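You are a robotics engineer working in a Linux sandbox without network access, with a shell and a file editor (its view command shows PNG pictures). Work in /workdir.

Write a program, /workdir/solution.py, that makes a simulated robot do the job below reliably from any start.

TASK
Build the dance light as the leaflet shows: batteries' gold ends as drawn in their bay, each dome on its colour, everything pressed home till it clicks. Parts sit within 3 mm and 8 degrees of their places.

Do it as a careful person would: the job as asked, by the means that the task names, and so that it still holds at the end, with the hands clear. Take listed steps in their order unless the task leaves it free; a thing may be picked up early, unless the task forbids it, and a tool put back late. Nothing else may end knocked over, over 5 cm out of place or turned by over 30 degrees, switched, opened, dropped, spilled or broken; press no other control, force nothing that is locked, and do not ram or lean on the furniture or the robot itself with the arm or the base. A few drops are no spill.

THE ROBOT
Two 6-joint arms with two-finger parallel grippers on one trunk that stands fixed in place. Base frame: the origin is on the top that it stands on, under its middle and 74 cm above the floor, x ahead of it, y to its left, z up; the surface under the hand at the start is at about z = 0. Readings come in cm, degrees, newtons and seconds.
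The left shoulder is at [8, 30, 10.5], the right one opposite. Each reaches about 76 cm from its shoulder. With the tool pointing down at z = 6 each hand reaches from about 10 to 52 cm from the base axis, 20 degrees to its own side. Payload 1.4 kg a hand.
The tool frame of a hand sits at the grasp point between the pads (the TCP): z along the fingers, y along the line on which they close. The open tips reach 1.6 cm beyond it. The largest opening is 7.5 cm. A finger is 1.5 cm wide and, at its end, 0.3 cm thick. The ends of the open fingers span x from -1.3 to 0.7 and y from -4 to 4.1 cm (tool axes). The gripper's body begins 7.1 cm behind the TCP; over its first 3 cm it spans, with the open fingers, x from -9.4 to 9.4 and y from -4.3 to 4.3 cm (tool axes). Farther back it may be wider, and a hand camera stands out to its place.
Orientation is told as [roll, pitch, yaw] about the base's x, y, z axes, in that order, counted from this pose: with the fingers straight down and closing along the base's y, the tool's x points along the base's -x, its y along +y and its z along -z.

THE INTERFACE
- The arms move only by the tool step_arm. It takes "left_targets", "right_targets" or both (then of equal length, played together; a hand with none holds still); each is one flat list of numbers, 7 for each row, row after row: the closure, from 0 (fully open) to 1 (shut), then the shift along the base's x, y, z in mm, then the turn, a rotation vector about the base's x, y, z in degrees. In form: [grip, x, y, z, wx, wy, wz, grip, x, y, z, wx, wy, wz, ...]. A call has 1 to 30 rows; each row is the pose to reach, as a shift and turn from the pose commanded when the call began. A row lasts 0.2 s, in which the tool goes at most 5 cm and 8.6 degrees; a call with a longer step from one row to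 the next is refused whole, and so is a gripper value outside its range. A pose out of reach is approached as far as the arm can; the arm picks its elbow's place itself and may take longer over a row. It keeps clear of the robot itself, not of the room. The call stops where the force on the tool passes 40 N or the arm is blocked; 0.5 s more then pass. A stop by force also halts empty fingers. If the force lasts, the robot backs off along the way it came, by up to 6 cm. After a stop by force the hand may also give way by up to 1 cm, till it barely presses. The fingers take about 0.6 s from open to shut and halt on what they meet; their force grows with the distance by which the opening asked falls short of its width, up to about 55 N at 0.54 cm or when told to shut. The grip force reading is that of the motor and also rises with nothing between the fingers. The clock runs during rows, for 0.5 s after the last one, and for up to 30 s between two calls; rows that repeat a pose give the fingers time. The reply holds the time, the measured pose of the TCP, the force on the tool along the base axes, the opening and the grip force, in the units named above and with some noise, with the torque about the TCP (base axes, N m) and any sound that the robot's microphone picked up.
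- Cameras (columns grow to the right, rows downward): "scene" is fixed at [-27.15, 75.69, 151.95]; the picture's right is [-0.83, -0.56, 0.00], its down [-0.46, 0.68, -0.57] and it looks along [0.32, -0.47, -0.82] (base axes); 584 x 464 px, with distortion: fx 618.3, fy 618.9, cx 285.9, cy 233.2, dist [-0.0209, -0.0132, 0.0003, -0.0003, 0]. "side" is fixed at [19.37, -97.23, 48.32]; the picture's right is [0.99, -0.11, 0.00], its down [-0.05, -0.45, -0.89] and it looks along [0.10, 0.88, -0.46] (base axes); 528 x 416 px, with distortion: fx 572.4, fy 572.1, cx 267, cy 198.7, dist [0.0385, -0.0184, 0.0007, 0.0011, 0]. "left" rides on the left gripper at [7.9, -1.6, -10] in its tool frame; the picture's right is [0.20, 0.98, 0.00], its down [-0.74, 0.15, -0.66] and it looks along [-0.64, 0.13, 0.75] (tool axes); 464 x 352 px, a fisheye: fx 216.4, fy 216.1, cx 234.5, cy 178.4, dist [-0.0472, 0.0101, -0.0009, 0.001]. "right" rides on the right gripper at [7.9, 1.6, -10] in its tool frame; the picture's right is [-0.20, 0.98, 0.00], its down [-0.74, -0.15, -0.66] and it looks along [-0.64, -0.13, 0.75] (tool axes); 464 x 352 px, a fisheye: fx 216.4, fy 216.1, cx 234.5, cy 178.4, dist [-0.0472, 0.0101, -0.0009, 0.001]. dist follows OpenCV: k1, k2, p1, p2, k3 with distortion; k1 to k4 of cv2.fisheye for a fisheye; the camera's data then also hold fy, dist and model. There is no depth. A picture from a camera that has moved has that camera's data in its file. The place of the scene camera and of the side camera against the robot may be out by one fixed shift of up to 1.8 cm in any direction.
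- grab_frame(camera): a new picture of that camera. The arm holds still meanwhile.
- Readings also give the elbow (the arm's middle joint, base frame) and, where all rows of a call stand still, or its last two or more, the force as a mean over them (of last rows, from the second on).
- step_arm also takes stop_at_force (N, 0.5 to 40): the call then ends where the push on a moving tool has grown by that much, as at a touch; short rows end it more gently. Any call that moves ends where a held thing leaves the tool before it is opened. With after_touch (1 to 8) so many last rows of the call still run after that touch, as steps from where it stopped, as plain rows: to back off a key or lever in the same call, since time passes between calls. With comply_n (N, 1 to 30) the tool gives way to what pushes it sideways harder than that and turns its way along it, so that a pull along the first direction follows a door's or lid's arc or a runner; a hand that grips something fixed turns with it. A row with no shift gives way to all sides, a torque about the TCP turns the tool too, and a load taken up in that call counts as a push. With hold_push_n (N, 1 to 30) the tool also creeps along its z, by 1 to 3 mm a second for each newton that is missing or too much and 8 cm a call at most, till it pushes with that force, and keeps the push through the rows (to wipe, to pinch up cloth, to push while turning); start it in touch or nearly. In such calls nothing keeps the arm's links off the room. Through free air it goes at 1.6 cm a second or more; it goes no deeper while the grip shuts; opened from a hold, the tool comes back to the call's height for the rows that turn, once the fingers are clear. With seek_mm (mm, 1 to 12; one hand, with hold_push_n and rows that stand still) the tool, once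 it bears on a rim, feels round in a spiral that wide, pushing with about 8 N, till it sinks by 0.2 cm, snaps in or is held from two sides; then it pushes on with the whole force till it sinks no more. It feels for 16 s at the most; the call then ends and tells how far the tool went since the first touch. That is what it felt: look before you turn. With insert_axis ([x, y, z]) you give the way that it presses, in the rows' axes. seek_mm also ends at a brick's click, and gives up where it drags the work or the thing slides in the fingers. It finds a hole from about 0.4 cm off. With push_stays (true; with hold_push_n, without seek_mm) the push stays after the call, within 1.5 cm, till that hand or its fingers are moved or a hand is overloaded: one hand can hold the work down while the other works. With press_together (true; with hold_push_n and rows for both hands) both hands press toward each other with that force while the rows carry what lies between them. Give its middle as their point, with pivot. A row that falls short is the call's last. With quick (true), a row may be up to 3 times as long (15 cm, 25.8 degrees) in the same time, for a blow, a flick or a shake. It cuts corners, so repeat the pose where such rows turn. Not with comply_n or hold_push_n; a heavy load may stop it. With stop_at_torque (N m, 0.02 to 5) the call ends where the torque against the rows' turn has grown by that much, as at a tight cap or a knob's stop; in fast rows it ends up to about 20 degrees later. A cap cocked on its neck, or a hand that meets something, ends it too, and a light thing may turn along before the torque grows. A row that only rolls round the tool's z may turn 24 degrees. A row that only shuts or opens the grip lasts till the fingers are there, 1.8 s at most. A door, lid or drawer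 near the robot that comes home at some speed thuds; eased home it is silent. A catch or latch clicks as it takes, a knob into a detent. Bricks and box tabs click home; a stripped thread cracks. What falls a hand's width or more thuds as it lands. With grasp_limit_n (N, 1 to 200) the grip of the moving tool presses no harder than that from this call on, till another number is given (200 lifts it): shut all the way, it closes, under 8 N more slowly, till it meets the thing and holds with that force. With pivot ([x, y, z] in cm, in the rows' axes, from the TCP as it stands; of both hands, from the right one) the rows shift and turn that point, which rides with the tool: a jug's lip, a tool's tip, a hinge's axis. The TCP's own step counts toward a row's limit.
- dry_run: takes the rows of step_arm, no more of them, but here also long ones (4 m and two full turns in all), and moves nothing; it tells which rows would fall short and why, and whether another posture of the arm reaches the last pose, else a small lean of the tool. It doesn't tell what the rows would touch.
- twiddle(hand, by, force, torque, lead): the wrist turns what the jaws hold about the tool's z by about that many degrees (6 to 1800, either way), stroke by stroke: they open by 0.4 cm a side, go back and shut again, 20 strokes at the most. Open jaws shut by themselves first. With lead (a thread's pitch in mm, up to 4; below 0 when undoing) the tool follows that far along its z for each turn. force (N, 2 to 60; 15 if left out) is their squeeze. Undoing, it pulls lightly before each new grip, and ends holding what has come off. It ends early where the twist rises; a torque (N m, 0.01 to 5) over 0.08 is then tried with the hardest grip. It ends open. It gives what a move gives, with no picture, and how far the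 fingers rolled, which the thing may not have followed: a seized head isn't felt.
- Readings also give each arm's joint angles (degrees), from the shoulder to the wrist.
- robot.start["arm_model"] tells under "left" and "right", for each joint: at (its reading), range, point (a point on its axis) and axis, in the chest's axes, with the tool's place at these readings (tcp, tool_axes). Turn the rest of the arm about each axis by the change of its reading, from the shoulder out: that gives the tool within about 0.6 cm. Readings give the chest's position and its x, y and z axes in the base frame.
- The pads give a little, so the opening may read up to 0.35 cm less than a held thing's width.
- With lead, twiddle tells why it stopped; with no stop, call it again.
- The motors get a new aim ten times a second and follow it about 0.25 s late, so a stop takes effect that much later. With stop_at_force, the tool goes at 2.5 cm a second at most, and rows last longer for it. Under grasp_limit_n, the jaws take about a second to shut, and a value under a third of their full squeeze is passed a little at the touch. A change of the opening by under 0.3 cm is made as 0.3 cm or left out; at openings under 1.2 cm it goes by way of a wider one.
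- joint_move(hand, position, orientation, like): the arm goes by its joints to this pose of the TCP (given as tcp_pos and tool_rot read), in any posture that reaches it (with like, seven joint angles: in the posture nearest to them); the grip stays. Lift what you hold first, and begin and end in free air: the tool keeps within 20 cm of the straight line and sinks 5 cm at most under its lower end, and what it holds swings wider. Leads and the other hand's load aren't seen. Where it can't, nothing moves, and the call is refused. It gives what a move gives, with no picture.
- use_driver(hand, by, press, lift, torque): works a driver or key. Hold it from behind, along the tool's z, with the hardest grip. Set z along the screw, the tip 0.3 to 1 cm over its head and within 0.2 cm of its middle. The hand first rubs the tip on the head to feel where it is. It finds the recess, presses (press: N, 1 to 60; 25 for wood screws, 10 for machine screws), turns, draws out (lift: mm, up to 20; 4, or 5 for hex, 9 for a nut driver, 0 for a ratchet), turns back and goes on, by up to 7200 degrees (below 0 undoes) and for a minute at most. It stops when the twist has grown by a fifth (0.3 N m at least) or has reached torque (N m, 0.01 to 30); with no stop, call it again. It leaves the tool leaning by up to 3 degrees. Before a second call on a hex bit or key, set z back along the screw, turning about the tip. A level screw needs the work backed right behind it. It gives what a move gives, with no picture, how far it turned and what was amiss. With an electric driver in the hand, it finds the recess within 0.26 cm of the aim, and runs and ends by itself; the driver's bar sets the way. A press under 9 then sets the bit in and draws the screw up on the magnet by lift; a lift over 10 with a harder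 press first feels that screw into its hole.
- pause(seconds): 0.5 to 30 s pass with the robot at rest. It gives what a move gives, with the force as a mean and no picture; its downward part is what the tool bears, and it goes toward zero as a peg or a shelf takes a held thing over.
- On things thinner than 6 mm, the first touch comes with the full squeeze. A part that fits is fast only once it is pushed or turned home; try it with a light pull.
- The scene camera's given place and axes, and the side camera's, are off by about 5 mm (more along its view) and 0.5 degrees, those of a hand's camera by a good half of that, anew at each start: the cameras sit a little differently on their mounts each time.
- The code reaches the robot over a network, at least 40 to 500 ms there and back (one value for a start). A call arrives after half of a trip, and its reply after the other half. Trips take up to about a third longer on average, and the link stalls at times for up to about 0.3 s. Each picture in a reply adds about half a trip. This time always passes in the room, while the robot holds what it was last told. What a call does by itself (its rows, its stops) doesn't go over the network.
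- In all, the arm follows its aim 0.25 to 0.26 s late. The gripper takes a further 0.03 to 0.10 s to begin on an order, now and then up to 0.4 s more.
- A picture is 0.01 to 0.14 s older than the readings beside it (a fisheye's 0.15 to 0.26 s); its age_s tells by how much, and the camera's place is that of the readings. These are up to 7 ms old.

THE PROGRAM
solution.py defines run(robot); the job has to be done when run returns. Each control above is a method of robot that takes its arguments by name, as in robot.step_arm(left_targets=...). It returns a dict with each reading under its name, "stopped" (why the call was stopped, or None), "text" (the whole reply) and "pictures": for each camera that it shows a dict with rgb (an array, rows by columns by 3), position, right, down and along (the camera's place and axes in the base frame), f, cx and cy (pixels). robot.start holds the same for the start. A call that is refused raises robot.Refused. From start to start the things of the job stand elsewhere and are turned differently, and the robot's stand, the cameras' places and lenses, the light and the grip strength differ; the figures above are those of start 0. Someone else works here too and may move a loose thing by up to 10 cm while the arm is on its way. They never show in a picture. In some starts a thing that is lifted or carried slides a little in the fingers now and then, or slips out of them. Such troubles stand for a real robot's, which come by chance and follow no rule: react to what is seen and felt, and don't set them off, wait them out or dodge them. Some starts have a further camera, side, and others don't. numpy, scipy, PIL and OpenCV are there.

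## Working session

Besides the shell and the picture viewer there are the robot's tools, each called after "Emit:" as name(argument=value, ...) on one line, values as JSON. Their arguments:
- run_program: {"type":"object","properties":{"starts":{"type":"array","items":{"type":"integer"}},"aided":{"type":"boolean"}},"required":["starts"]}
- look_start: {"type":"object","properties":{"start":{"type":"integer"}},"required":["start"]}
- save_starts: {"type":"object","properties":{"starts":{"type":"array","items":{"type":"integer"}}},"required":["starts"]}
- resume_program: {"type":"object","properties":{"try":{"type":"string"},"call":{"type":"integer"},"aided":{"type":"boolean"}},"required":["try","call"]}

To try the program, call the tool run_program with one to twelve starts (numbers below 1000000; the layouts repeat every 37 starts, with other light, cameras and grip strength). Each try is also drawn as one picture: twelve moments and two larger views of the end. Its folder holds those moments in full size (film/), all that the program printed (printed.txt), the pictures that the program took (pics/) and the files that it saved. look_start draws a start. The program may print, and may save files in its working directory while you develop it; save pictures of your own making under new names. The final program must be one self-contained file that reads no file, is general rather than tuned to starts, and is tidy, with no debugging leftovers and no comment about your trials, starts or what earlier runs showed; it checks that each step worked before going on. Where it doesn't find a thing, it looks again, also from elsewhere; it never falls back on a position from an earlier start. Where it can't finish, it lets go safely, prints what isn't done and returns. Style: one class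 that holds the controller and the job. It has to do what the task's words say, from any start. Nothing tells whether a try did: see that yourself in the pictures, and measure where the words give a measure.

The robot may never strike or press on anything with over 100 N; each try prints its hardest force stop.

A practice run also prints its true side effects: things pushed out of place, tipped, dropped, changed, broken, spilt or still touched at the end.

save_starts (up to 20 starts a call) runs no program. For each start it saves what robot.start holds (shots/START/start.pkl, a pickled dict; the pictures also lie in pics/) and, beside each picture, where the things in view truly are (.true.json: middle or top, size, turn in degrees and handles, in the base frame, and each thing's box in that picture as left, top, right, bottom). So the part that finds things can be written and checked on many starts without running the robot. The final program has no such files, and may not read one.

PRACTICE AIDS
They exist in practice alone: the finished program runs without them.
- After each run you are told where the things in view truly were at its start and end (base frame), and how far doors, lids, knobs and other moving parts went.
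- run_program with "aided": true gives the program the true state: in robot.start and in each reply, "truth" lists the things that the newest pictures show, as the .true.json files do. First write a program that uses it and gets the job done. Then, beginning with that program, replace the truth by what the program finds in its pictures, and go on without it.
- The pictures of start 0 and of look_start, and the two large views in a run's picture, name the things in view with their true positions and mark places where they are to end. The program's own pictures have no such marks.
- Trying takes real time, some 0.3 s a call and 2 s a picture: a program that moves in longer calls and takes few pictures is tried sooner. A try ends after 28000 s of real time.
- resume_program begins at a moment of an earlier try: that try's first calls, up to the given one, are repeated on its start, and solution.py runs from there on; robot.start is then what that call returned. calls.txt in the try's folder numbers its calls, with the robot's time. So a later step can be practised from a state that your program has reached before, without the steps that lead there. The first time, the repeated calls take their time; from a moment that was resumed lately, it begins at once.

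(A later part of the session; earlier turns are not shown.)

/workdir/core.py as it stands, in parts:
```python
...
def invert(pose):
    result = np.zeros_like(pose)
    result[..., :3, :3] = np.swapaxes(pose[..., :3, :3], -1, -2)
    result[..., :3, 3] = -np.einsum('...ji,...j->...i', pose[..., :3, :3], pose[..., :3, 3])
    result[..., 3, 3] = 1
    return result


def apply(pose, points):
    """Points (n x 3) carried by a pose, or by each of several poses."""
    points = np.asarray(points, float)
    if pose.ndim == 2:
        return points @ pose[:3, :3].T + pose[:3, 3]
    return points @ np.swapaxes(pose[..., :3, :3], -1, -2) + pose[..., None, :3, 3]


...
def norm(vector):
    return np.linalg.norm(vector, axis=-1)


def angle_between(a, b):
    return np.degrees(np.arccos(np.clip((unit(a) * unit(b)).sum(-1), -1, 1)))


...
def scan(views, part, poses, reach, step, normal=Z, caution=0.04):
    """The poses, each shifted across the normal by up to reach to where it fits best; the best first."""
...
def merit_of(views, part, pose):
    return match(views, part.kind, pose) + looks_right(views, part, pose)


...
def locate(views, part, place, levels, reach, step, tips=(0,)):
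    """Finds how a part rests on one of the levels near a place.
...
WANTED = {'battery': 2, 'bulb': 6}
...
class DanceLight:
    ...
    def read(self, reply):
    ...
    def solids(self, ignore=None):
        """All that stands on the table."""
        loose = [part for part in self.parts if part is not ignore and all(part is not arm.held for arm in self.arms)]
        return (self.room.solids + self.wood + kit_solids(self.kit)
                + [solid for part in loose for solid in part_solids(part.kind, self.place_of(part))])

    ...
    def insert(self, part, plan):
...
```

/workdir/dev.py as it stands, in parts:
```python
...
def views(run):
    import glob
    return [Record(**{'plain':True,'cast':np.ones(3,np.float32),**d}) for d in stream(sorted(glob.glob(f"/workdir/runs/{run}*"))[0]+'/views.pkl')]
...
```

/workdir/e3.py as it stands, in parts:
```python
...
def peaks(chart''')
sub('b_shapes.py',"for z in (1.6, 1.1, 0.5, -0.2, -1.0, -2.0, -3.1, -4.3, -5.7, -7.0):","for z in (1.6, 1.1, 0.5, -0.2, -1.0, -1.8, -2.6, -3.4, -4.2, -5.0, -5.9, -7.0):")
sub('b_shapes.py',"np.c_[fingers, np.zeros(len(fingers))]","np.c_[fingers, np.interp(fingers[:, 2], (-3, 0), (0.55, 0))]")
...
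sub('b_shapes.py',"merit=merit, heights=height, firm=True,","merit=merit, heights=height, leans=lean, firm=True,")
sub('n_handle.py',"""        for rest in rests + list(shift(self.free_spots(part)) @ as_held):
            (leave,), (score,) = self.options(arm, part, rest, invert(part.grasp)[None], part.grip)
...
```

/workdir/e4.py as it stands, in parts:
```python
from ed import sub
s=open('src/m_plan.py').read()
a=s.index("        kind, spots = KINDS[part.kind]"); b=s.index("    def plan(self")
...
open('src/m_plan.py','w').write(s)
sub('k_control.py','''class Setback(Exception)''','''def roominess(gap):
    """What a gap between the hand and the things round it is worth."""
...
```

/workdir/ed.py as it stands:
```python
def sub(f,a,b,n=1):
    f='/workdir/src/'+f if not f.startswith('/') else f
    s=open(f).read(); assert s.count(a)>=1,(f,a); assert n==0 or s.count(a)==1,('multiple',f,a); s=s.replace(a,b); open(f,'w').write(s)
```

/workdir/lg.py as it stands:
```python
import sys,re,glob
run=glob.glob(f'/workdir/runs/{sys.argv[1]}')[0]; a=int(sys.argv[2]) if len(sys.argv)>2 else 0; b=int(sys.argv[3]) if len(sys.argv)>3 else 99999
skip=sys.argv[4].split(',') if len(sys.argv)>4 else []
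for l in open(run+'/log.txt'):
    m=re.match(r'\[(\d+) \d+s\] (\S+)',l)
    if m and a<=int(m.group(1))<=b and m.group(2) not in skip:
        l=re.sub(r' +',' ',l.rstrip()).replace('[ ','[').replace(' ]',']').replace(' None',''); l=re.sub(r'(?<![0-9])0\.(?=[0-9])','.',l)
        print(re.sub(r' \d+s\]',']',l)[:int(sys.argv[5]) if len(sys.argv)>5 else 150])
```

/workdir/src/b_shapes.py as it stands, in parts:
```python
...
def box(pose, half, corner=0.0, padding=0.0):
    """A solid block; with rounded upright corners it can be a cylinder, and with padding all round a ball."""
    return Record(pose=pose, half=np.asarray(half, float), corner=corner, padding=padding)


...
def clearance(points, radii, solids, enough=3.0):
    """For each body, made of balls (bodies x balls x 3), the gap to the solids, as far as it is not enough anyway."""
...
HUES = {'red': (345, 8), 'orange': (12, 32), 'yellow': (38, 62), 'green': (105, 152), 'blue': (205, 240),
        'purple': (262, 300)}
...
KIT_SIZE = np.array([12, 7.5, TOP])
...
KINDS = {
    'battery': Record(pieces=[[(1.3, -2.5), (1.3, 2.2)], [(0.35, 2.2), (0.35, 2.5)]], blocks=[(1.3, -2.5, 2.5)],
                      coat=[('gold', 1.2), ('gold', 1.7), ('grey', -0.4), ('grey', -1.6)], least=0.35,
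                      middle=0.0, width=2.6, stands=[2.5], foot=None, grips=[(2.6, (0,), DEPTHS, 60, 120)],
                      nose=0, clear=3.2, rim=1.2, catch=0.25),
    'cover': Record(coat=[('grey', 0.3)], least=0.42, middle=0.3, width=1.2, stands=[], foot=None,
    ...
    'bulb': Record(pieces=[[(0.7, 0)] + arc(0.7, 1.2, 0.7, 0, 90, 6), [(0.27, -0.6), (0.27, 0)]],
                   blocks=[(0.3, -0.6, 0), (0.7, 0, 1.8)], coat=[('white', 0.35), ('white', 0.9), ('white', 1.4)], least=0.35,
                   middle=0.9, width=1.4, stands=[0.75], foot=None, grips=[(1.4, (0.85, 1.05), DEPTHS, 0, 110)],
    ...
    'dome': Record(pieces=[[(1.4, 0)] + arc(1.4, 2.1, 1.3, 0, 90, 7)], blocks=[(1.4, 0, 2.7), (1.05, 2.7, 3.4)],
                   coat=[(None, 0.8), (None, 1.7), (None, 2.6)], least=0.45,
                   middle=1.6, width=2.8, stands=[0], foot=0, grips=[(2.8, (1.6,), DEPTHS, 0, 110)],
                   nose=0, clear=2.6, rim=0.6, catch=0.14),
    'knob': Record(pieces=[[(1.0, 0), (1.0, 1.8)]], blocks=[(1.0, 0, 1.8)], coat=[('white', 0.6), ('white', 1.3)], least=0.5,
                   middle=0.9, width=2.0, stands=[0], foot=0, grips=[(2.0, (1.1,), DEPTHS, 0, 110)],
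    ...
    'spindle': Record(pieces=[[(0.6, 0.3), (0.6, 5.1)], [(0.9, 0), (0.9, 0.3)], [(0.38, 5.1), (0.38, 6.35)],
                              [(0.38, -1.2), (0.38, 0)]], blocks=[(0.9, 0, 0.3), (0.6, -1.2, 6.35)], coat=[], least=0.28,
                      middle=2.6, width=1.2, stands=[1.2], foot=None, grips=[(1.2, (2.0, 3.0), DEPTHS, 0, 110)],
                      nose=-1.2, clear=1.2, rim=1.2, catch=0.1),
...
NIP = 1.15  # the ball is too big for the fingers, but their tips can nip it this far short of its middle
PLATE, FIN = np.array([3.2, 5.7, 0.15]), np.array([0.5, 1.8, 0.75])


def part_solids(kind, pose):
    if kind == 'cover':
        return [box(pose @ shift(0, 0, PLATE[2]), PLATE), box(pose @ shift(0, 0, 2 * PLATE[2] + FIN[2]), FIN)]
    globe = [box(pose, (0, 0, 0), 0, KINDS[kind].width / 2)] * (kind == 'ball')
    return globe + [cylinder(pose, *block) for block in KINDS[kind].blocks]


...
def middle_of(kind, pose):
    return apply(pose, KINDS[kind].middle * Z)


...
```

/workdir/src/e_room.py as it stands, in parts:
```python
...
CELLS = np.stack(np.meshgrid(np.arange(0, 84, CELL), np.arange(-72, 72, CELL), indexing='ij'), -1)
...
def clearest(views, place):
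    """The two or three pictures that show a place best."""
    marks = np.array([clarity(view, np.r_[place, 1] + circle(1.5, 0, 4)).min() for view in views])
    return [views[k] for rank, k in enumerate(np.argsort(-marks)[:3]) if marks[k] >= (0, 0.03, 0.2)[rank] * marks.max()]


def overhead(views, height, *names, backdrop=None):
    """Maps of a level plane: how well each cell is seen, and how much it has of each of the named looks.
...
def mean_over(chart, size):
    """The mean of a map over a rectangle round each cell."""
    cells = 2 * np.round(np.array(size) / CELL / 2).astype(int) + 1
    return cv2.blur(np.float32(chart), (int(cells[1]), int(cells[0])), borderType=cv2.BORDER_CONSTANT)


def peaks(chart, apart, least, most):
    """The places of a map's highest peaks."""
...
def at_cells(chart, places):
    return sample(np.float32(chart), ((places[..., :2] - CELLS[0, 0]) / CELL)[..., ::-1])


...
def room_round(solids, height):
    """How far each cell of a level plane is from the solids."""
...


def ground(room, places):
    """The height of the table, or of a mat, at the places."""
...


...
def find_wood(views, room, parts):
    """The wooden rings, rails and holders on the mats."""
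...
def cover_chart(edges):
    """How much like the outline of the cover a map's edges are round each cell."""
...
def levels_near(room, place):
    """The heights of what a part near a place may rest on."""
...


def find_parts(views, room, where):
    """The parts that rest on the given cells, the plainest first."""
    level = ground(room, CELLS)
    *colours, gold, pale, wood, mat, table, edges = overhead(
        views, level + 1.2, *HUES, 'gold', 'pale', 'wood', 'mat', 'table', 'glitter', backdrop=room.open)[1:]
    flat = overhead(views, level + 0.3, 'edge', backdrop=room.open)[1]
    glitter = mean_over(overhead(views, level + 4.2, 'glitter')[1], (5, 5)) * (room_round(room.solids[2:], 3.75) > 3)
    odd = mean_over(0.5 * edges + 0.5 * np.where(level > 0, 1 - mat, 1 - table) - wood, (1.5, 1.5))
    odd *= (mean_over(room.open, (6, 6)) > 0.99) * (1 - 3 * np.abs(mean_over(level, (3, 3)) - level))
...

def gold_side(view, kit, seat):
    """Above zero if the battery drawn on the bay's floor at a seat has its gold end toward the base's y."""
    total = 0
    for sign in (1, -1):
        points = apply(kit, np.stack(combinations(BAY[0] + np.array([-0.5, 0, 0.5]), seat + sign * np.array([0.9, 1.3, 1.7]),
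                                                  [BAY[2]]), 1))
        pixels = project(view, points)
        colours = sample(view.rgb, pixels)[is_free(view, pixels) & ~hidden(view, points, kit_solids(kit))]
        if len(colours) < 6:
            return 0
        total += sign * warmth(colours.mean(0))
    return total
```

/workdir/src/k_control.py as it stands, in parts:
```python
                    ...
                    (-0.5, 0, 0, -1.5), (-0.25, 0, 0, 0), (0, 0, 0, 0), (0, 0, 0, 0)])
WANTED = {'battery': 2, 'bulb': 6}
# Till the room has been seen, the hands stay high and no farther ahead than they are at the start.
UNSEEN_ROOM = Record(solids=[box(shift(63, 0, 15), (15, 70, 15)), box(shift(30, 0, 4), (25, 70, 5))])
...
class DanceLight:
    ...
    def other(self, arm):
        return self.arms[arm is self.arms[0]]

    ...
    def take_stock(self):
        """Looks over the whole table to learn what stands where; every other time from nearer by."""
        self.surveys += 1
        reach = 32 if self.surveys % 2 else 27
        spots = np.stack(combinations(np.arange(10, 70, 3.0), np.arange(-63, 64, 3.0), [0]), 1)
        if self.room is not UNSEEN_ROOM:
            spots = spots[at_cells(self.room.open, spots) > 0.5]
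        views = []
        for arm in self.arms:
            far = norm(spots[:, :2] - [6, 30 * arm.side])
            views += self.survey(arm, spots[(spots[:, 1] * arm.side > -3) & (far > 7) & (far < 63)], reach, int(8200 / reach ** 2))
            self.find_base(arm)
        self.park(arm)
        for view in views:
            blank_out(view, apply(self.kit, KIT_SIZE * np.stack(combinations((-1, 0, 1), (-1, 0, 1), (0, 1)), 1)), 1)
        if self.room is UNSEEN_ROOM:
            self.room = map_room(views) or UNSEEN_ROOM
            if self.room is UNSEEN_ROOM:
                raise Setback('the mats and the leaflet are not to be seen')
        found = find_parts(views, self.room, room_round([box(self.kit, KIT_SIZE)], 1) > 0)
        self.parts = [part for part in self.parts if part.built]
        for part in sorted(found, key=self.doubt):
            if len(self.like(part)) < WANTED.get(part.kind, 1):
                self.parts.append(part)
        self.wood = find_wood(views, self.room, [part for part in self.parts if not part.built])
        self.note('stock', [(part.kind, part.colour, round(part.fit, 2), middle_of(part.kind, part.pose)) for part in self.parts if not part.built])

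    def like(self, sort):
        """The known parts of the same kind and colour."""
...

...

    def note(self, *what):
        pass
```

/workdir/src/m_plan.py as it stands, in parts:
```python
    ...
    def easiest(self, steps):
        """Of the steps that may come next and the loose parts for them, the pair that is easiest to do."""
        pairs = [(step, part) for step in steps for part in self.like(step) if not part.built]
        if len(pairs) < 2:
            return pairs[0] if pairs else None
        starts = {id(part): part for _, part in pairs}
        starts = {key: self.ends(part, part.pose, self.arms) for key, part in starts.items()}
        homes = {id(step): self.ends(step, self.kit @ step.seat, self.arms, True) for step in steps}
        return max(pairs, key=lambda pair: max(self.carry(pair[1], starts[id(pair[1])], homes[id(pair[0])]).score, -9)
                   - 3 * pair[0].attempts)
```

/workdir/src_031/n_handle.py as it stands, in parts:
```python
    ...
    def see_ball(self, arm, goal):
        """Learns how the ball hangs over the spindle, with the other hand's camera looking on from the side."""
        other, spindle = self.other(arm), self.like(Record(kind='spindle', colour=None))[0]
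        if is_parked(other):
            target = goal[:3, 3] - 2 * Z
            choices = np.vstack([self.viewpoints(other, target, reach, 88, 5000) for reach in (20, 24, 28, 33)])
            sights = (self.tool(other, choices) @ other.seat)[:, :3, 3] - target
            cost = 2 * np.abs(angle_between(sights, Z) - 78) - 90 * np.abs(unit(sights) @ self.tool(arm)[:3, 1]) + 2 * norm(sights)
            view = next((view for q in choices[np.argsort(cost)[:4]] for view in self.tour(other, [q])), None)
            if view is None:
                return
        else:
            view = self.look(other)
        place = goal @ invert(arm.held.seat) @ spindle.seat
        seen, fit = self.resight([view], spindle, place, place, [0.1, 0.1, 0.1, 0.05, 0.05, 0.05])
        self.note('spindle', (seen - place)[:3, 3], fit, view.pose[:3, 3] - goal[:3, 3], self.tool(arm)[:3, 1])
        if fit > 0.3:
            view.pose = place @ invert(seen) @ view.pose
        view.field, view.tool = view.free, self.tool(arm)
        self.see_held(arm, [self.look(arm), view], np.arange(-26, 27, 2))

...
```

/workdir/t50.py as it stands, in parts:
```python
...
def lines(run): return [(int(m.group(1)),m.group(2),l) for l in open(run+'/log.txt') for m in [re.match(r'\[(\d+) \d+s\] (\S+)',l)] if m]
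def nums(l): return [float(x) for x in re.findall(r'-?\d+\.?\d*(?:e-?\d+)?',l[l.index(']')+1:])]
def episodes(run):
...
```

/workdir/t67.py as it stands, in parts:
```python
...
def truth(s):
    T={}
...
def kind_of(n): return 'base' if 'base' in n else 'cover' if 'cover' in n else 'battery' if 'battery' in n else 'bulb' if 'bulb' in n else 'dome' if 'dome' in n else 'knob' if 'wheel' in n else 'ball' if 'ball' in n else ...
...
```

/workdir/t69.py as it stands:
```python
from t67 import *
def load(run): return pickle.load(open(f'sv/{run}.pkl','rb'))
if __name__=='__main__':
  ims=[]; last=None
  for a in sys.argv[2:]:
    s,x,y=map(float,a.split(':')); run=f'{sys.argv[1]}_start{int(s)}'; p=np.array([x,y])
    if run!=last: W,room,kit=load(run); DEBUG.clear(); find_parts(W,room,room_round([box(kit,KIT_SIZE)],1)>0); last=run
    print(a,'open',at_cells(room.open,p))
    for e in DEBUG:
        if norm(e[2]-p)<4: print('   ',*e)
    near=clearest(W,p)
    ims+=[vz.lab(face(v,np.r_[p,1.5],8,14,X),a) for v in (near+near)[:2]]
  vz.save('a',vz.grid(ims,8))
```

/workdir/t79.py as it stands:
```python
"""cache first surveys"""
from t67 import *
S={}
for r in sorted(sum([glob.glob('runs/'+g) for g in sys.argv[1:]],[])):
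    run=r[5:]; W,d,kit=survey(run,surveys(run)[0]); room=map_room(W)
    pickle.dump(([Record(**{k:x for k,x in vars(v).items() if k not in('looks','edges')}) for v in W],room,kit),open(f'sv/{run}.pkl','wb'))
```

```bash
cd /workdir && export OMP_NUM_THREADS=1 OPENBLAS_NUM_THREADS=1; python3 - <<'E'
import sys; sys.path.insert(0,'/workdir')
from ed import sub
s=open('src/e_room.py').read()
a=s.index('def find_parts'); b=s.index('def gold_side')
s=s[:a]+'''def guess_part(views, room, kind, colour, place, reach):
    """The part that might be near a place. Pictures from far apart may not quite agree, so each may also count alone."""
    part, levels = Record(kind=kind, colour=colour, seat=None, built=False, fast=False), levels_near(room, place)
    part.pose, part.fit, _ = locate(views, part, place, levels, reach, 30)
    if part.fit < KINDS[kind].least + 0.1 and len(views) > 1:
        pose = locate(views[:1], part, place, levels, reach + 0.4, 30)[0]
        alone = np.mean([merit_of([view], part, scan([view], part, [pose], 1.5, 0.12)[0]) for view in views]) - 0.15
        if alone > part.fit:
            part.pose, part.fit = pose, alone
    part.fit -= 0.12 * (kind == 'spindle' and part.pose[2, 2] < 0.5)
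    return part


def find_parts(views, room, where):
    """The parts that rest on the given cells, with some doubtful ones among them."""
    level = ground(room, CELLS)
    *colours, gold, pale, wood, mat, table, edges = overhead(
        views, level + 1.2, *HUES, 'gold', 'pale', 'wood', 'mat', 'table', 'glitter', backdrop=room.open)[1:]
    flat = overhead(views, level + 0.3, 'edge', backdrop=room.open)[1]
    glitter = mean_over(overhead(views, level + 4.2, 'glitter')[1], (5, 5)) * (room_round(room.solids[2:], 3.75) > 3)
    odd = mean_over(0.5 * edges + 0.5 * np.where(level > 0, 1 - mat, 1 - table) - wood, (1.5, 1.5))
    odd *= (mean_over(room.open, (6, 6)) > 0.99) * (1 - 3 * np.abs(mean_over(level, (3, 3)) - level))
    # What to look for: kinds, colour, a map of where they may be, its least peak, how many peaks, and how far off.
    searches = [(['dome'], colour, mean_over(chart, (2, 2)), 0.35, 3, 1.0) for colour, chart in zip(HUES, colours)]
    searches += [(['battery'], None, mean_over(gold, (1.5, 1.5)), 0.25, 6, 2.2),
                 (['ball'], None, glitter, 0.3, 3, 3.0),
                 (['cover'], None, cover_chart(flat), 0.25, 6, 1.2),
                 (['bulb', 'knob'], None, mean_over(pale, (1, 1)), 0.25, 16, 0.8),
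                 (['spindle'], None, odd, 0.3, 7, 1.2)]
    sure, doubtful, space = [], [], np.where(where & room.open, 9.0, 0.0)
    for kinds, colour, chart, least, most, reach in searches:
        margin = 0.3 if 'bulb' in kinds else 0.9
        for place in peaks(chart * (space > margin), 1.3 * max(reach, KINDS[kinds[0]].width), least, most):
            if at_cells(space, place) > margin:
                part = max((guess_part(clearest(views, place), room, kind, colour, place, reach) for kind in kinds),
                           key=lambda part: part.fit - 0.14 * (part.kind == 'knob'))
                DEBUG.append((part.kind, colour, place, at_cells(chart, place).round(2), round(float(part.fit), 2), middle_of(part.kind, part.pose), part.pose[:3, 2]))
                if part.fit > KINDS[part.kind].least:
                    sure.append(part)
                    space = np.minimum(space, room_round(part_solids(part.kind, part.pose), middle_of(part.kind, part.pose)[2]))
                elif part.fit > KINDS[part.kind].least - 0.2:
                    doubtful.append(part)
    return sure + [part for part in doubtful if at_cells(space, middle_of(part.kind, part.pose)) > 0.3]
DEBUG = []


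'''+s[b:]
open('src/e_room.py','w').write(s)
sub('b_shapes.py',"('grey', -1.6)], least=0.35","('grey', -1.6)], least=0.4")
sub('b_shapes.py',"('white', 1.4)], least=0.35","('white', 1.4)], least=0.42")
sub('b_shapes.py',"(None, 2.6)], least=0.45","(None, 2.6)], least=0.5")
sub('b_shapes.py',"('white', 1.3)], least=0.5","('white', 1.3)], least=0.62")
sub('b_shapes.py',"coat=[], least=0.28,\n                      middle=2.6","coat=[], least=0.4,\n                      middle=2.6")
E
python3 build.py; cat > t81.py <<'E'
from t69 import *
for f in sorted(sum([glob.glob('sv/'+g+'.pkl') for g in sys.argv[1:]],[]),key=lambda f:int(f.split('start')[1][:-4])):
    run=f[3:-4]; W,room,kit=load(run); s=int(run.split('start')[1]); DEBUG.clear()
    t=time.process_time(); F=sorted(find_parts(W,room,room_round([box(kit,KIT_SIZE)],1)>0),key=lambda p:-p.fit)
    got=[]; rest=[]
    for p in F: (got if sum((g.kind,g.colour)==(p.kind,p.colour) for g in got)<WANTED.get(p.kind,1) else rest).append(p)
    miss=[k for k in('battery','cover','bulb','dome','knob','spindle','ball') if sum(g.kind==k for g in got)<{'dome':6}.get(k,WANTED.get(k,1))]
    wrong=[(t_['name'],np.round(t_['centre'],1).tolist()) for t_ in truth(s) for kd in [kind_of(t_['name'])] if kd in KINDS and not any(g.kind==kd and norm(middle_of(kd,g.pose)[:2]-t_['centre'][:2])<2.6 for g in got)]
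    fm=lambda g:f'{g.kind}:{g.fit:.2f}@{g.pose[0,3]:.0f},{g.pose[1,3]:.0f}'
    print(s,'%.0fs'%(time.process_time()-t),miss,wrong,' '.join(fm(g) for g in got if g.kind in('ball','spindle','knob') or g.fit<KINDS[g.kind].least+.1),'| X',' '.join(fm(g) for g in rest if g.fit>KINDS[g.kind].least-.05),flush=True)
E
(python3 t81.py '031_start1*' > /tmp/a.txt &  python3 t81.py '031_start[2-9]*' > /tmp/b.txt; wait); cat /tmp/a.txt /tmp/b.txt
```

```text
10 40s [] [] knob:1.02@41,-44 spindle:0.67@37,-34 ball:0.53@48,-43 battery:0.50@25,18 | X spindle:0.39@62,67
11 40s [] [] knob:0.98@28,-12 spindle:0.72@33,-19 ball:0.59@40,-18 | X 
12 42s ['knob'] [('led bulb', [42.6, 24.0, 1.5])] spindle:0.68@37,-24 ball:0.54@43,-19 battery:0.38@27,23 | X bulb:0.70@41,24 spindle:0.46@28,24 ball:0.36@53,12
13 25s [] [] knob:0.99@31,-23 ball:0.66@48,-26 spindle:0.47@38,-24 | X ball:0.47@55,-10 bulb:0.38@70,25
14 28s [] [] knob:1.02@46,-33 spindle:0.67@37,-34 ball:0.35@47,-24 | X 
3 45s [] [] knob:0.82@47,-26 ball:0.63@45,-8 spindle:0.53@38,-14 | X 
4 41s ['spindle'] [] knob:0.76@45,-36 ball:0.69@44,-28 battery:0.40@21,18 | X 
6 35s [] [] knob:0.97@43,-23 ball:0.66@40,-14 spindle:0.63@34,-19 | X 
9 31s [] [('battery', [25.5, 33.2, 2.1])] knob:1.00@41,-23 ball:0.74@45,-14 spindle:0.41@38,-19 | X battery:0.53@26,33 ball:0.36@56,-0
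26 23s [] [] knob:0.87@42,-28 spindle:0.61@32,-19 bulb:0.48@45,43 ball:0.44@45,-12 battery:0.43@20,33 battery:0.36@20,28 | X spindle:0.59@32,-19
27 27s [] [] knob:1.01@32,-23 spindle:0.64@33,-19 ball:0.46@46,-14 battery:0.39@24,49 | X spindle:0.49@33,-20 ball:0.39@49,-4 spindle:0.39@26,45
34 35s [] [] ball:0.63@45,-5 spindle:0.49@39,-14 knob:0.45@50,-9 | X bulb:0.40@53,-15
```

```bash
cd /workdir && export OMP_NUM_THREADS=1 OPENBLAS_NUM_THREADS=1; python3 t69.py 031 12:29:-35 9:46:-25 4:37:-34 34:52:-16 34:50:-9 13:55:-10
```

```text
12:29:-35 open 1.0
    bulb None [ 29.5  -35.25] 1.0 0.73 [ 29.4  -35.7    2.52] [0. 0. 1.]
9:46:-25 open 1.0
    dome yellow [ 46.  -25.5] 0.98 0.94 [ 46.27 -25.32   2.21] [-0.8 -0.6  0. ]
    battery None [ 48.25 -23.75] 0.25 0.57 [ 45.96 -25.42   3.28] [-0.01 -0.    1.  ]
4:37:-34 open 1.0
34:52:-16 open 1.0
    bulb None [ 53.   -16.25] 0.98 0.4 [ 53.32 -16.07   0.78] [ 0. -1.  0.]
    spindle None [ 52.5 -16. ] 0.46 0.2 [ 51.22 -15.22   0.84] [-0.03  1.   -0.06]
34:50:-9 open 1.0
    knob None [49.   -5.75] 0.7 0.21 [49.15 -5.18  1.71] [0. 0. 1.]
    knob None [50.   -8.75] 0.57 0.45 [50.24 -9.37  0.86] [-0.01 -0.01  1.  ]
    spindle None [49.5 -6.5] 0.71 0.04 [50.77 -6.15  0.71] [ 0.52 -0.85 -0.06]
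    spindle None [ 49.5  -10.25] 0.44 0.06 [ 50.7  -11.59   1.46] [-0.   -1.   -0.06]
    spindle None [47.  -9.5] 0.42 0.01 [46.58 -9.05  1.58] [ 0.85 -0.52 -0.05]
13:55:-10 open 0.0
    ball None [ 51.5  -11.25] 0.64 0.47 [54.9  -9.55  3.78] [-0.2  -0.52  0.83]
```

View /workdir/v/a.png

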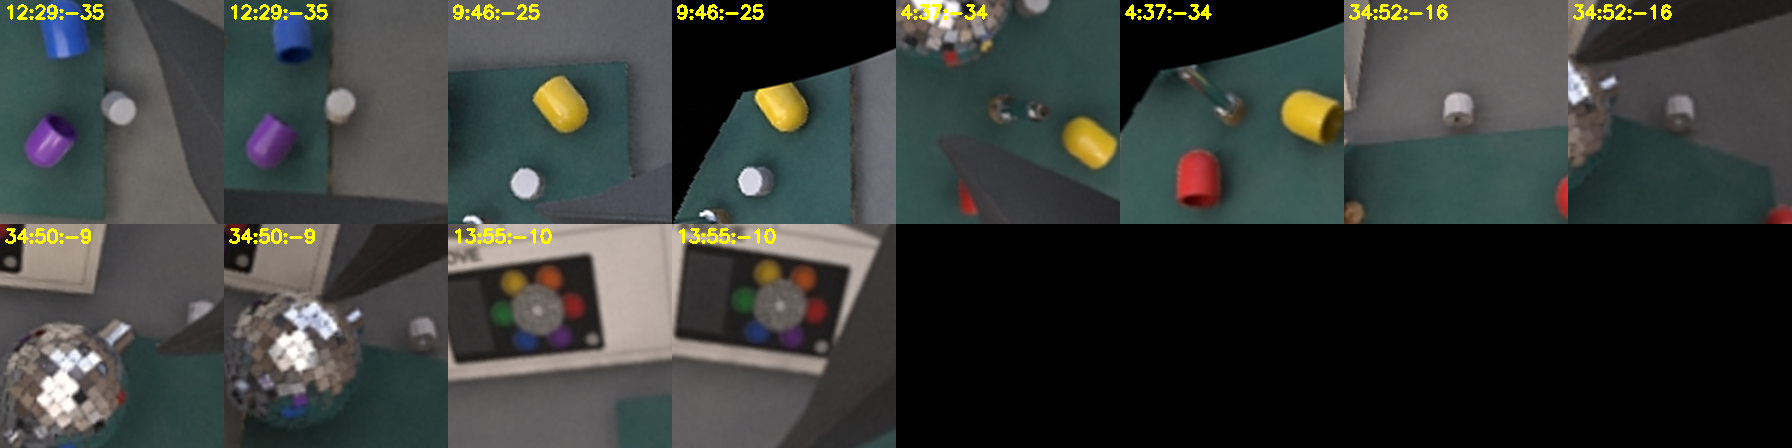

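```bash
cd /workdir && export OMP_NUM_THREADS=1 OPENBLAS_NUM_THREADS=1; cat > t80.py <<'E'
from t69 import *
SP={10:(37,-34),11:(33,-19),12:(37,-24),13:(38,-24),14:(37,-34),3:(38,-14),4:(37,-34),6:(34,-19),9:(38,-19),26:(32,-19),27:(33,-19),34:(39,-14)}
for s,c in SP.items():
    W,room,kit=load(f'031_start{s}'); level=ground(room,CELLS); c=np.array(c)
    where=(room_round([box(kit,KIT_SIZE)],1)>.9)&room.open
    for t in truth(s):
        if 'base' not in t['name']: where&=norm(CELLS-t['centre'][:2])>(6.5 if 'cover' in t['name'] else 2.6)
    g=peaks(mean_over(overhead(W,level+4.2,'glitter')[1],(5,5))*where,1,0,1)[0]; where&=norm(CELLS-g)>4.9
    wood,mat,table,gl,ed=overhead(W,level+1.2,'wood','mat','table','glitter','edge',backdrop=room.open)[1:]
    m=(mean_over(room.open,(6,6))>.99)*(1-3*np.abs(mean_over(level,(3,3))-level))*where
    no=np.where(level>0,1-mat,1-table)
    out=[]
    for ch in (mean_over(.5*gl+.5*no-wood,(1.5,1.5)),mean_over(.35*gl+.35*ed+.3*no-.7*wood,(1.5,1.5)),mean_over(.5*ed+.5*no-.5*wood,(1.5,1.5))):
        P=peaks(ch*m,2.0,0,30); k=[i for i,p in enumerate(P) if norm(p-c)<1.8]
        out.append('%s %.2f'%(k[0],at_cells(ch*m,P[k[0]])) if k else '-- ')
    print(s,out)
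E
python3 t80.py
```

```text
10 ['0 0.81', '0 0.85', '0 0.86']
11 ['0 0.87', '0 0.89', '0 0.92']
12 ['0 0.84', '0 0.87', '3 0.90']
13 ['3 0.73', '3 0.79', '5 0.82']
14 ['4 0.72', '4 0.77', '4 0.81']
3 ['0 0.82', '0 0.85', '0 0.86']
4 ['12 0.65', '13 0.70', '15 0.76']
6 ['0 0.86', '0 0.88', '0 0.93']
9 ['1 0.73', '1 0.79', '3 0.79']
26 ['0 0.85', '0 0.87', '0 0.93']
27 ['0 0.85', '0 0.88', '0 0.90']
34 ['0 0.68', '0 0.74', '2 0.75']
```

```bash
cd /workdir && export OMP_NUM_THREADS=1 OPENBLAS_NUM_THREADS=1; python3 - <<'E'
import sys; sys.path.insert(0,'/workdir')
from ed import sub
s=open('src/e_room.py').read()
a=s.index('    sure, doubtful, space'); b=s.index('def gold_side')
s=s[:a]+'''    found, space = [], np.where(where & room.open, 9.0, 0.0)
    for kinds, colour, chart, least, most, reach in searches:
        margin = 0.3 if 'bulb' in kinds else 0.9
        for place in peaks(chart * (space > margin), 1.3 * max(reach, KINDS[kinds[0]].width), least, most):
            if at_cells(space, place) > margin:
                guesses = [guess_part(clearest(views, place), room, kind, colour, place, reach) for kind in kinds]
                DEBUG.extend((part.kind, colour, place, at_cells(chart, place).round(2), round(float(part.fit), 2), middle_of(part.kind, part.pose), part.pose[:3, 2]) for part in guesses)
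                guesses = [part for part in guesses if part.fit > -0.2 and at_cells(space, middle_of(part.kind, part.pose)) > 0.1]
                found += guesses
                for part in guesses:
                    if part.fit > 0:
                        space = np.minimum(space, room_round(part_solids(part.kind, part.pose), middle_of(part.kind, part.pose)[2]))
    return found
DEBUG = []


def choose_parts(built, guesses):
    """As many parts as the kit has: the built ones, and of the guesses the best that are not in each other's way."""
    def overlap(part, other):
        return clearance(middle_of(part.kind, part.pose)[None, None], np.zeros(1), part_solids(other.kind, other.pose))[0] < 0.3
    loose = []
    for part in sorted(guesses, key=lambda part: -part.fit):
        if (len(alike(built + loose, part)) < WANTED.get(part.kind, 1)
                and not any(overlap(part, other) or overlap(other, part) for other in loose)):
            loose.append(part)
    return built + loose


'''+s[b:]
open('src/e_room.py','w').write(s)
sub('e_room.py','''    part.fit -= 0.12 * (kind == 'spindle' and part.pose[2, 2] < 0.5)
''','''    unusual = kind in (('battery', 'bulb') if part.pose[2, 2] > 0.9 else ('spindle',))
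    part.fit -= KINDS[kind].least + 0.15 * unusual
''')
sub('e_room.py','''    """The part that might be near a place. Pictures from far apart may not quite agree, so each may also count alone."""''',
'''    """The part that might be near a place; its fit is above zero if it is likely to be there.

    Pictures from far apart may not quite agree on where it is, so each may also count alone.
    """''')
sub('e_room.py',"odd, 0.3, 7, 1.2)]","odd, 0.5, 14, 1.2)]")
sub('e_room.py','"""The parts that rest on the given cells, with some doubtful ones among them."""','"""Guesses at the parts that rest on the given cells."""')
sub('b_shapes.py',"('white', 1.3)], least=0.62","('white', 1.3)], least=0.56")
sub('b_shapes.py',"PLATE, FIN =","WANTED = {'battery': 2, 'bulb': 6}\nPLATE, FIN =")
sub('k_control.py',"WANTED = {'battery': 2, 'bulb': 6}\n","")
sub('b_shapes.py','''def part_solids(kind, pose):''','''def alike(parts, sort):
    """The parts of the same kind and colour."""
    return [part for part in parts if (part.kind, part.colour) == (sort.kind, sort.colour)]


def part_solids(kind, pose):''')
s=open('src/k_control.py').read()
a=s.index("        found = find_parts(views"); b=s.index("    def note(")
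s=s[:a]+'''        guesses = find_parts(views, self.room, room_round([box(self.kit, KIT_SIZE)], 1) > 0)
        for part in guesses:
            part.fit -= 0.15 * sum(norm((other.pose - part.pose)[:3, 3]) < 2 for other in alike(self.mistakes, part))
        for part in self.parts:
            if not part.built:
                part.fit = min(part.fit - 0.1, -0.05)
                guesses.append(part)
        self.parts = choose_parts([part for part in self.parts if part.built], guesses)
        self.wood = find_wood(views, self.room, [part for part in self.parts if not part.built])
        self.note('stock', [(part.kind, part.colour, round(part.fit, 2), middle_of(part.kind, part.pose)) for part in self.parts if not part.built])

'''+s[b:]
open('src/k_control.py','w').write(s)
sub('m_plan.py',"self.like(step)","alike(self.parts, step)")
sub('n_handle.py',"self.like(Record(kind='spindle', colour=None))[0]","next(part for part in self.parts if part.kind == 'spindle')")
E
python3 build.py; cat > t81.py <<'E'
from t69 import *
for f in sorted(sum([glob.glob('sv/'+g+'.pkl') for g in sys.argv[1:]],[]),key=lambda f:int(f.split('start')[1][:-4])):
    run=f[3:-4]; W,room,kit=load(run); s=int(run.split('start')[1]); DEBUG.clear()
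    t=time.process_time(); F=find_parts(W,room,room_round([box(kit,KIT_SIZE)],1)>0)
    got=choose_parts([],F); rest=[p for p in F if all(p is not g for g in got)]
    miss=[k for k in('battery','cover','bulb','dome','knob','spindle','ball') if sum(g.kind==k for g in got)<{'dome':6}.get(k,WANTED.get(k,1))]
    wrong=[(t_['name'],np.round(t_['centre'],1).tolist()) for t_ in truth(s) for kd in [kind_of(t_['name'])] if kd in KINDS and not any(g.kind==kd and norm(middle_of(kd,g.pose)[:2]-t_['centre'][:2])<2.6 for g in got)]
    fm=lambda g:f'{g.kind}:{g.fit:.2f}@{g.pose[0,3]:.0f},{g.pose[1,3]:.0f}'
    print(s,'%.0fs'%(time.process_time()-t),miss,wrong,' '.join(fm(g) for g in got if g.kind in('ball','spindle','knob') or g.fit<.05),'| X',' '.join(fm(g) for g in rest if g.fit>-.03),flush=True)
E
(python3 t81.py '031_start1*' > /tmp/a.txt &  python3 t81.py '031_start[2-9]*' > /tmp/b.txt; wait); cat /tmp/a.txt /tmp/b.txt
```

```text
10 31s [] [] knob:0.46@41,-44 spindle:0.27@37,-34 ball:0.17@48,-43 bulb:0.04@49,18 | X bulb:0.05@41,-44 knob:0.11@36,26 knob:0.06@39,10 knob:-0.02@49,18 knob:0.24@36,18 knob:-0.00@42,27 knob:0.00@44,30
11 27s [] [] knob:0.42@28,-12 spindle:0.32@33,-19 ball:0.23@40,-18 | X bulb:0.15@28,-12 knob:0.10@25,29 knob:0.02@40,49 knob:0.00@37,25
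12 34s [] [] spindle:0.28@37,-24 knob:0.23@29,-36 ball:0.18@43,-19 battery:-0.02@27,23 | X bulb:0.16@29,-36 knob:0.00@47,32 knob:0.04@48,24 knob:0.07@33,25 knob:0.06@35,34 knob:-0.01@49,20 spindle:0.06@28,24
13 23s [] [] knob:0.43@31,-23 ball:0.30@48,-26 spindle:0.07@38,-24 | X bulb:0.15@31,-23 knob:-0.01@44,32 knob:0.04@42,38 knob:0.03@32,28
14 33s [] [] knob:0.46@46,-33 spindle:0.27@37,-34 ball:-0.01@47,-24 | X bulb:0.03@46,-33 knob:0.10@47,28 knob:0.03@35,18 knob:0.02@39,12 knob:-0.01@35,10
3 32s [] [] ball:0.27@45,-8 knob:0.26@47,-26 spindle:0.13@38,-14 | X knob:0.15@37,44 knob:0.15@33,33 knob:0.03@43,30 knob:0.09@41,37 knob:0.03@42,43 knob:0.09@31,30
4 34s [] [] ball:0.33@44,-28 knob:0.20@45,-36 spindle:0.07@37,-34 battery:-0.00@21,18 | X knob:0.08@35,6 knob:0.03@48,23 knob:0.06@30,21
6 25s [] [] knob:0.41@43,-23 ball:0.30@40,-14 spindle:0.23@34,-19 | X bulb:0.01@43,-23 knob:0.03@44,37 knob:0.01@39,26 knob:0.06@26,26
9 28s [] [] knob:0.44@41,-23 ball:0.38@45,-14 spindle:0.01@38,-19 | X bulb:0.06@41,-23 knob:-0.01@36,44 knob:0.10@34,30 knob:-0.01@47,25 knob:-0.01@40,26
26 28s [] [] knob:0.31@42,-28 spindle:0.21@32,-19 ball:0.08@45,-12 battery:0.03@20,33 battery:-0.04@20,28 | X bulb:-0.01@42,-28 knob:0.01@29,26
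27 28s [] [] knob:0.45@32,-23 spindle:0.24@33,-19 ball:0.10@46,-14 battery:-0.01@24,49 | X bulb:0.15@32,-23 knob:0.02@35,47 knob:0.22@39,40 knob:0.10@19,23 knob:0.10@46,35 knob:0.01@30,28 knob:0.11@28,32
34 30s [] [] ball:0.27@45,-5 spindle:0.09@39,-14 knob:-0.04@53,-16 | X bulb:-0.02@53,-15 knob:0.02@31,33 knob:0.06@49,32 knob:0.00@50,35 knob:0.11@42,43
```

```bash
cd /workdir
cat > t82.py <<'E'
from t50 import *
R=[]
for run in sorted(glob.glob('/workdir/runs/'+sys.argv[1])):
    for e in episodes(run):
        if e.kind!='bulb': continue
        g=invert(e.v['held']['grasp']); lean=angle_between(g[:3,2],-Z)
        low=apply(g,[[x,0,1.6] for x in(-.75,.75)])[:,2].min(); pin=apply(g,e.v['held']['pinch'])[2]
        R.append((low,lean,pin,e.clicked,len(e.pecks),len(e.presses),'R' in e.end))
R=np.array(R,float)
for lo,hi in((-1,-.05),(-.05,.1),(.1,.2),(.2,.3),(.3,.45),(.45,2)):
    k=(R[:,0]>=lo)&(R[:,0]<hi); print(lo,hi,k.sum(),R[k].mean(0))
for lo,hi in((0,30),(30,45),(45,55),(55,65),(65,120)):
    k=(R[:,1]>=lo)&(R[:,1]<hi); print(lo,hi,k.sum(),R[k].mean(0))
E
python3 t82.py '031*'
```

```text
-1 -0.05 10 [-0.1  45.81  0.84  0.   14.    3.1   0.  ]
-0.05 0.1 5 [ 0.01 42.92  0.85  0.2  11.4   0.2   0.  ]
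0.1 0.2 9 [ 0.17 44.11  1.04  0.78  3.89  1.    0.  ]
0.2 0.3 34 [ 0.26 49.89  1.05  0.76  4.91  1.09  0.06]
0.3 0.45 41 [ 0.36 38.63  1.06  0.66  5.73  1.8   0.05]
0.45 2 8 [ 0.58 23.73  1.13  0.12  6.12  4.25  0.12]
0 30 14 [ 0.45 15.58  1.11  0.29  5.64  3.43  0.07]
30 45 42 [ 0.23 40.52  1.01  0.38  9.19  1.5   0.05]
45 55 37 [ 0.25 49.17  1.02  0.76  5.    1.46  0.03]
55 65 14 [ 0.26 57.18  1.05  1.    2.36  1.5   0.07]
65 120 0 [nan nan nan nan nan nan nan]/workdir/t82.py:13: RuntimeWarning: Mean of empty slice.
  k=(R[:,1]>=lo)&(R[:,1]<hi); print(lo,hi,k.sum(),R[k].mean(0))
numpy/_core/_methods.py:136: RuntimeWarning: invalid value encountered in divide
  ret = um.true_divide(
```

```bash
cd /workdir && python3 t50.py '031*' bulb | awk '{l=substr($4,5)+0; low=substr($5,4)+0; if ((l<45 && low>=0.1) || ($9=="--" && low>=0.1)) print}' | cut -c1-120
```

```text
10 211 l lean10 low0.55 fit0.56 d0.23 a1 --  6 40 5 -32 -36
10 244 l lean11 low0.66 fit0.72 d0.21 a1 --  5 -44 -47 -46 -49
10 276 l lean12 low0.76 fit0.65 d0.02 a0 -- R 6 -58 -60 -62 -64
10 390 l lean20 low0.35 fit0.66 d0.43 a1 --  6 44 -12 -64 -63
10 424 l lean18 low0.48 fit0.72 d0.51 a6 --  5 -35 -43 -47 -48
10 454 l lean25 low0.41 fit0.65 d0.07 a1 --  5 -54 -48 -51 -51
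10 567 l lean35 low0.39 fit0.72 d0.10 a1 OK  1 50 52 2
10 825 l lean35 low0.34 fit0.64 d0.20 a2 OK  3 38 40 40 39 44 39 42 37 41 38 3
12 255 l lean40 low0.35 fit0.54 d0.08 a1 OK  1 -23
12 326 l lean45 low0.36 fit0.69 d0.05 a0 --  2 -1
12 358 l lean45 low0.28 fit0.62 d0.11 a1 --  0 94 80 81 80 96 76 78 105 72 71 104 71 103 79
12 422 l lean46 low0.30 fit0.67 d0.04 a1 --  3 110 97 83 103 104 86 93 120 79 114 83 109 85 77
12 491 l lean47 low0.32 fit0.59 d0.08 a1 --  4 100 93 81 103 81 83 108 77 41 92 38 38
12 585 l lean40 low0.33 fit0.61 d0.01 a0 OK  1 -9
12 719 r lean40 low0.40 fit0.56 d0.24 a2 OK  1 2
13 392 l lean40 low0.33 fit0.66 d0.25 a3 OK  1 46 1
14 513 l lean5 low0.33 fit0.51 d0.06 a1 OK  1 -4
14 567 r lean45 low0.26 fit0.61 d0.13 a0 --  0 377 380 386 391 376 370 362 351 338 329 304 273 261 236
14 658 r lean45 low0.22 fit0.74 d0.19 a3 --  0 264 262 253 246 238 232 225 227 219 211 199 199 183 177
14 733 r lean43 low0.28 fit0.79 d0.04 a1 --  0 145 142 140 140 149 133 139 138 141 127 137 142 150 133
26 721 l lean40 low0.32 fit0.50 d0.14 a2 OK R 6 15 9 7 10 9 -35 6 -35 -34
26 893 l lean45 low0.20 fit0.60 d0.18 a2 --  0 97 106 100 105 105 116 109 106 113 105 105 91 106 90
26 961 l lean43 low0.26 fit0.59 d0.09 a1 --  0 116 132 128 137 129 134 140 136 140 132 138 131 132 135
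26 1033 l lean44 low0.28 fit0.59 d0.03 a1 --  0 128 139 146 151 147 155 144 150 151 149 156 155 148 148
26 1140 l lean0 low0.31 fit0.58 d0.14 a0 OK  1 -4
26 1244 l lean35 low0.36 fit0.61 d0.13 a1 --  1 43 46 42 38 39 50 37 39 45 43 36 42 42 44
26 1308 l lean36 low0.37 fit0.69 d0.13 a2 --  1 28 28 30 28 25 27 29 27 29 22 26 29 18 31
26 1373 l lean34 low0.45 fit0.66 d0.05 a1 --  1 21 12 19 17 19 18 18 13 14 15 10 17 14 15
26 1464 l lean0 low0.36 fit0.71 d0.16 a1 OK  1 47 46 49 44 45 -2
27 604 l lean39 low0.15 fit0.71 d0.31 a2 --  2 -9 12 -2 9 11 -4 -9 14 -8 5 -11 13 12 -7
27 670 l lean38 low0.20 fit0.69 d0.07 a1 OK R 5 -20 9 11 -26 -25
27 885 l lean43 low0.10 fit0.61 d0.07 a2 --  0 166 165 153 149 167 172 181 180 182 182 190 191 187 187
27 1079 l lean40 low0.20 fit0.71 d0.06 a2 OK  1 23
27 1140 r lean30 low0.53 fit0.63 d0.18 a2 --  1 41 36 35 41 44 39 40 37 43 42 40 45 39 39
27 1213 r lean29 low0.59 fit0.55 d0.07 a1 --  5 43 43 36 40 34 36 36 32 25 30 26 3 23 0
27 1286 r lean29 low0.63 fit0.69 d0.05 a1 --  5 24 -12 -15 -21
27 1423 l lean30 low0.28 fit0.55 d0.32 a2 --  0 44 44 51 46 53 30 47 52 40 48 40 49 42 50
27 1490 l lean29 low0.36 fit0.63 d0.05 a1 --  1 37 28 39 37 29 36 35 35 33 30 35 39 33 38
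27 1558 l lean30 low0.40 fit0.65 d0.07 a1 --  0 30 33 39 32 38 32 32 38 33 37 37 36 27 36
3 383 l lean40 low0.35 fit0.72 d0.10 a0 --  4 28 4 3 18 22 21 5 5 24 22 1 -1 4 5
3 451 l lean40 low0.36 fit0.66 d0.05 a1 --  1 21 29 22 19 31 24 17 30 27 23 36 24 31 20
3 513 l lean41 low0.37 fit0.67 d0.05 a1 --  5 19 2 21 -3 16 16 -2
3 588 l lean0 low0.14 fit0.47 d0.05 a1 OK  1 10
34 989 l lean40 low0.35 fit0.73 d0.12 a2 OK  1 7
6 243 l lean50 low0.37 fit0.40 d0.08 a1 --  0 55 58 52 57 53 56 56 54 61 56 59 58 56 57
6 445 l lean40 low0.38 fit0.63 d0.08 a1 OK  1 10
6 497 r lean40 low0.35 fit0.64 d0.08 a0 OK  1 0
6 552 r lean40 low0.39 fit0.53 d0.23 a3 OK  1 -2
```

```bash
cd /workdir && cat t55.py; python3 lg.py 031_start10 185 245 peck,press | head -20; python3 lg.py 031_start27 1115 1145 peck,press; python3 lg.py 031_start27 1395 1425 peck,press;  python3 lg.py 031_start3 355 385 peck,press; python3 lg.py 031_start6 215 245 peck,press
```

```text
"""crops of the views before given calls: t55.py prefix run:call:back ..."""
from dev import *
from t12 import crop2
import sys,vz
def crops(run,call,back,h=2.6,S=250):
    V=[v for v in views(run) if v.call<=call]; ims=[]
    for i in range(len(V)-back,len(V)):
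        v=V[i]; nxt=[w for w in views_cache[run][i+1:i+3] if w.held] if False else []
        parts=[(v.held['kind'],v.tool@v.held['grasp'])] if v.held else []
        ims.append(vz.lab(vz.fl(crop2(v,apply(v.tool,[0,0,1.3])-(0 if v.held else 2.5)*Z,h,parts,kit_pose(v.state[34:]) if v.held else None,S)),f"{run.split('start')[1]}:{v.call}"))
    return ims
if __name__=='__main__':
    ims=[]
    for a in sys.argv[2:]:
        r,c,b=a.split(':'); ims+=crops(sys.argv[1]+'_start'+r,int(c),int(b))
    vz.save('a',vz.grid(ims,6))
[197] inspect 2 [-.02 -.45 .28] [.09 .75 .66] .73 .22
[197] plan left True 8.44 1.4 [-.07 -.62 -.78] [.16 .07 -.98] [79.38 22.97 90.51 67.93 99.51 -78.14]
[201] hover [-.05 -.18 .15] .66 -.16
[204] shut 1.26 [-.06 -.02 1.22]
[211] held [.19 -.04 -.12] 1.15 .56 1.26
[244] held [.18 -.01 -.11] .69 .72 1.26
[1118] inspect 2 [-.01 .16 1.05] [-0. -.01 1.] .35 .11
[1121] inspect 3 [-.05 -.18 .25] [-.04 -.91 .4] .5 .43
[1123] inspect 4 [-.05 -.18 .34] [-.03 -.98 .17] .66 .39
[1123] plan right True 7.21 1.4 [.02 .77 -.64] [-.49 .1 -.87] [59.53 30.24 88.36 70.52 62.24 69.71]
[1127] hover [-.01 -.05 .01] .59 -.07
[1133] shut 1.25 [-.01 .09 1.43]
[1140] held [-.16 -.08 -.04] 1.89 .63 1.25
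[1402] ===== bulb [8. 0. 4.65] [15.83 51.02 .7]
[1407] inspect 2 [.11 .15 .54] [-.02 -1. .03] .91 .01
[1409] inspect 3 [.06 .03 .61] [-.17 -.94 .28] .8 .12
[1409] plan left True 7.99 1.4 [.12 .68 -.72] [-.33 -.37 -.87] [31.45 -10.81 139.1 62.18 58.47 78.25]
[1413] hover [0. .19 .28] .75 .03
[1416] shut 1.25 [-.08 -.08 1.11]
[1423] held [-.26 -.18 -.06] 1.63 .55 1.25
[366] inspect 2 [.01 -.08 .1] [-.86 .51 0.] .99 .74
[366] plan left True 4.61 1.4 [.66 -.39 -.64] [-.32 -.56 -.77] [8.54 31.2 94.19 71.32 50.07 61.61]
[370] hover [.18 -.02 .14] .81 .15
[376] shut 1.26 [-.11 -.05 1.23]
[383] held [-.02 -.1 -.01] .14 .72 1.26
[220] ===== bulb [5.4 -4.5 4.65] [36.65 41.16 1.54]
[226] inspect 2 [.18 .1 -0.] [-.31 -.95 -0.] .88 .6
[226] plan left True 1.43 1.4 [.2 .61 -.76] [.62 .45 -.64] [81.86 35.16 94.94 79.1 132.03 -48.92]
[230] hover [-.01 .08 .08] .71 .08
[236] shut 1.12 [.14 -.14 1.6]
[243] held [.04 .06 .04] .59 .4 1.04
```

```bash
cd /workdir && grep -h Setback runs/031_*/log.txt | sed 's/^\[[^]]*\] //' | sort | uniq -c | sort -rn | head -30; grep -H 'left the tool\|slipped' runs/0{27,31}_*/log.txt | cut -c1-150; python3 - <<'E'
from t50 import *
import collections
R=collections.defaultdict(list)
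for run in glob.glob('/workdir/runs/031*'):
    for n,w,l in lines(run):
        if w=='=====': k=l.split()[3]
        if w=='shut': R[k].append(nums(l)[0])
for k in R: print(k,len(R[k]),np.sort([x for x in R[k] if x>.5])[[0,1,2,3,-4,-3,-2,-1]],np.median(R[k]))
E
```

```text
     25 Setback: there is no way to take the bulb
     14 Setback: the bulb did not click home
     13 Setback: no clear way for the left arm
     11 Setback: the dome is not where it was seen
     11 Setback: the bulb is no longer under the hand
     10 Setback: no bulb is to be found
      8 Setback: the bulb is not where it was seen
      7 Setback: the fingers missed the bulb
      7 Setback: no ball is to be found
      4 Setback: the fingers missed the dome
      3 Setback: the fingers missed the battery
      3 Setback: the battery is not where it was seen
      3 Setback: no dome is to be found
      2 Setback: the fingers missed the knob
      2 Setback: the ball is not where it was seen
      1 Setback: there is no way to take the dome
      1 Setback: the fingers missed the cover
      1 Setback: the fingers missed the ball
runs/027_start10/log.txt:[98 194s] Setback: the right arm was stopped: stopped in row 4 (right hand): the held thing left the tool; the commanded pose
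battery 33 [2.44 2.44 2.44 2.44 2.48 2.48 2.5  2.5 ] 2.47
cover 15 [1.08 1.09 1.09 1.09 1.11 1.12 1.12 1.13] 1.1
bulb 147 [1.12 1.2  1.23 1.23 1.27 1.29 1.29 1.29] 1.26
dome 71 [2.59 2.6  2.6  2.6  2.69 2.69 2.69 2.69] 2.62
knob 8 [1.93 1.93 1.93 1.93 1.93 1.93 1.93 1.94] 1.93
spindle 5 [1.1  1.11 1.12 1.12 1.11 1.12 1.12 1.12] 1.12
ball 7 [1.85 1.88 1.88 1.88 1.88 1.88 1.89 7.41] 1.88
```

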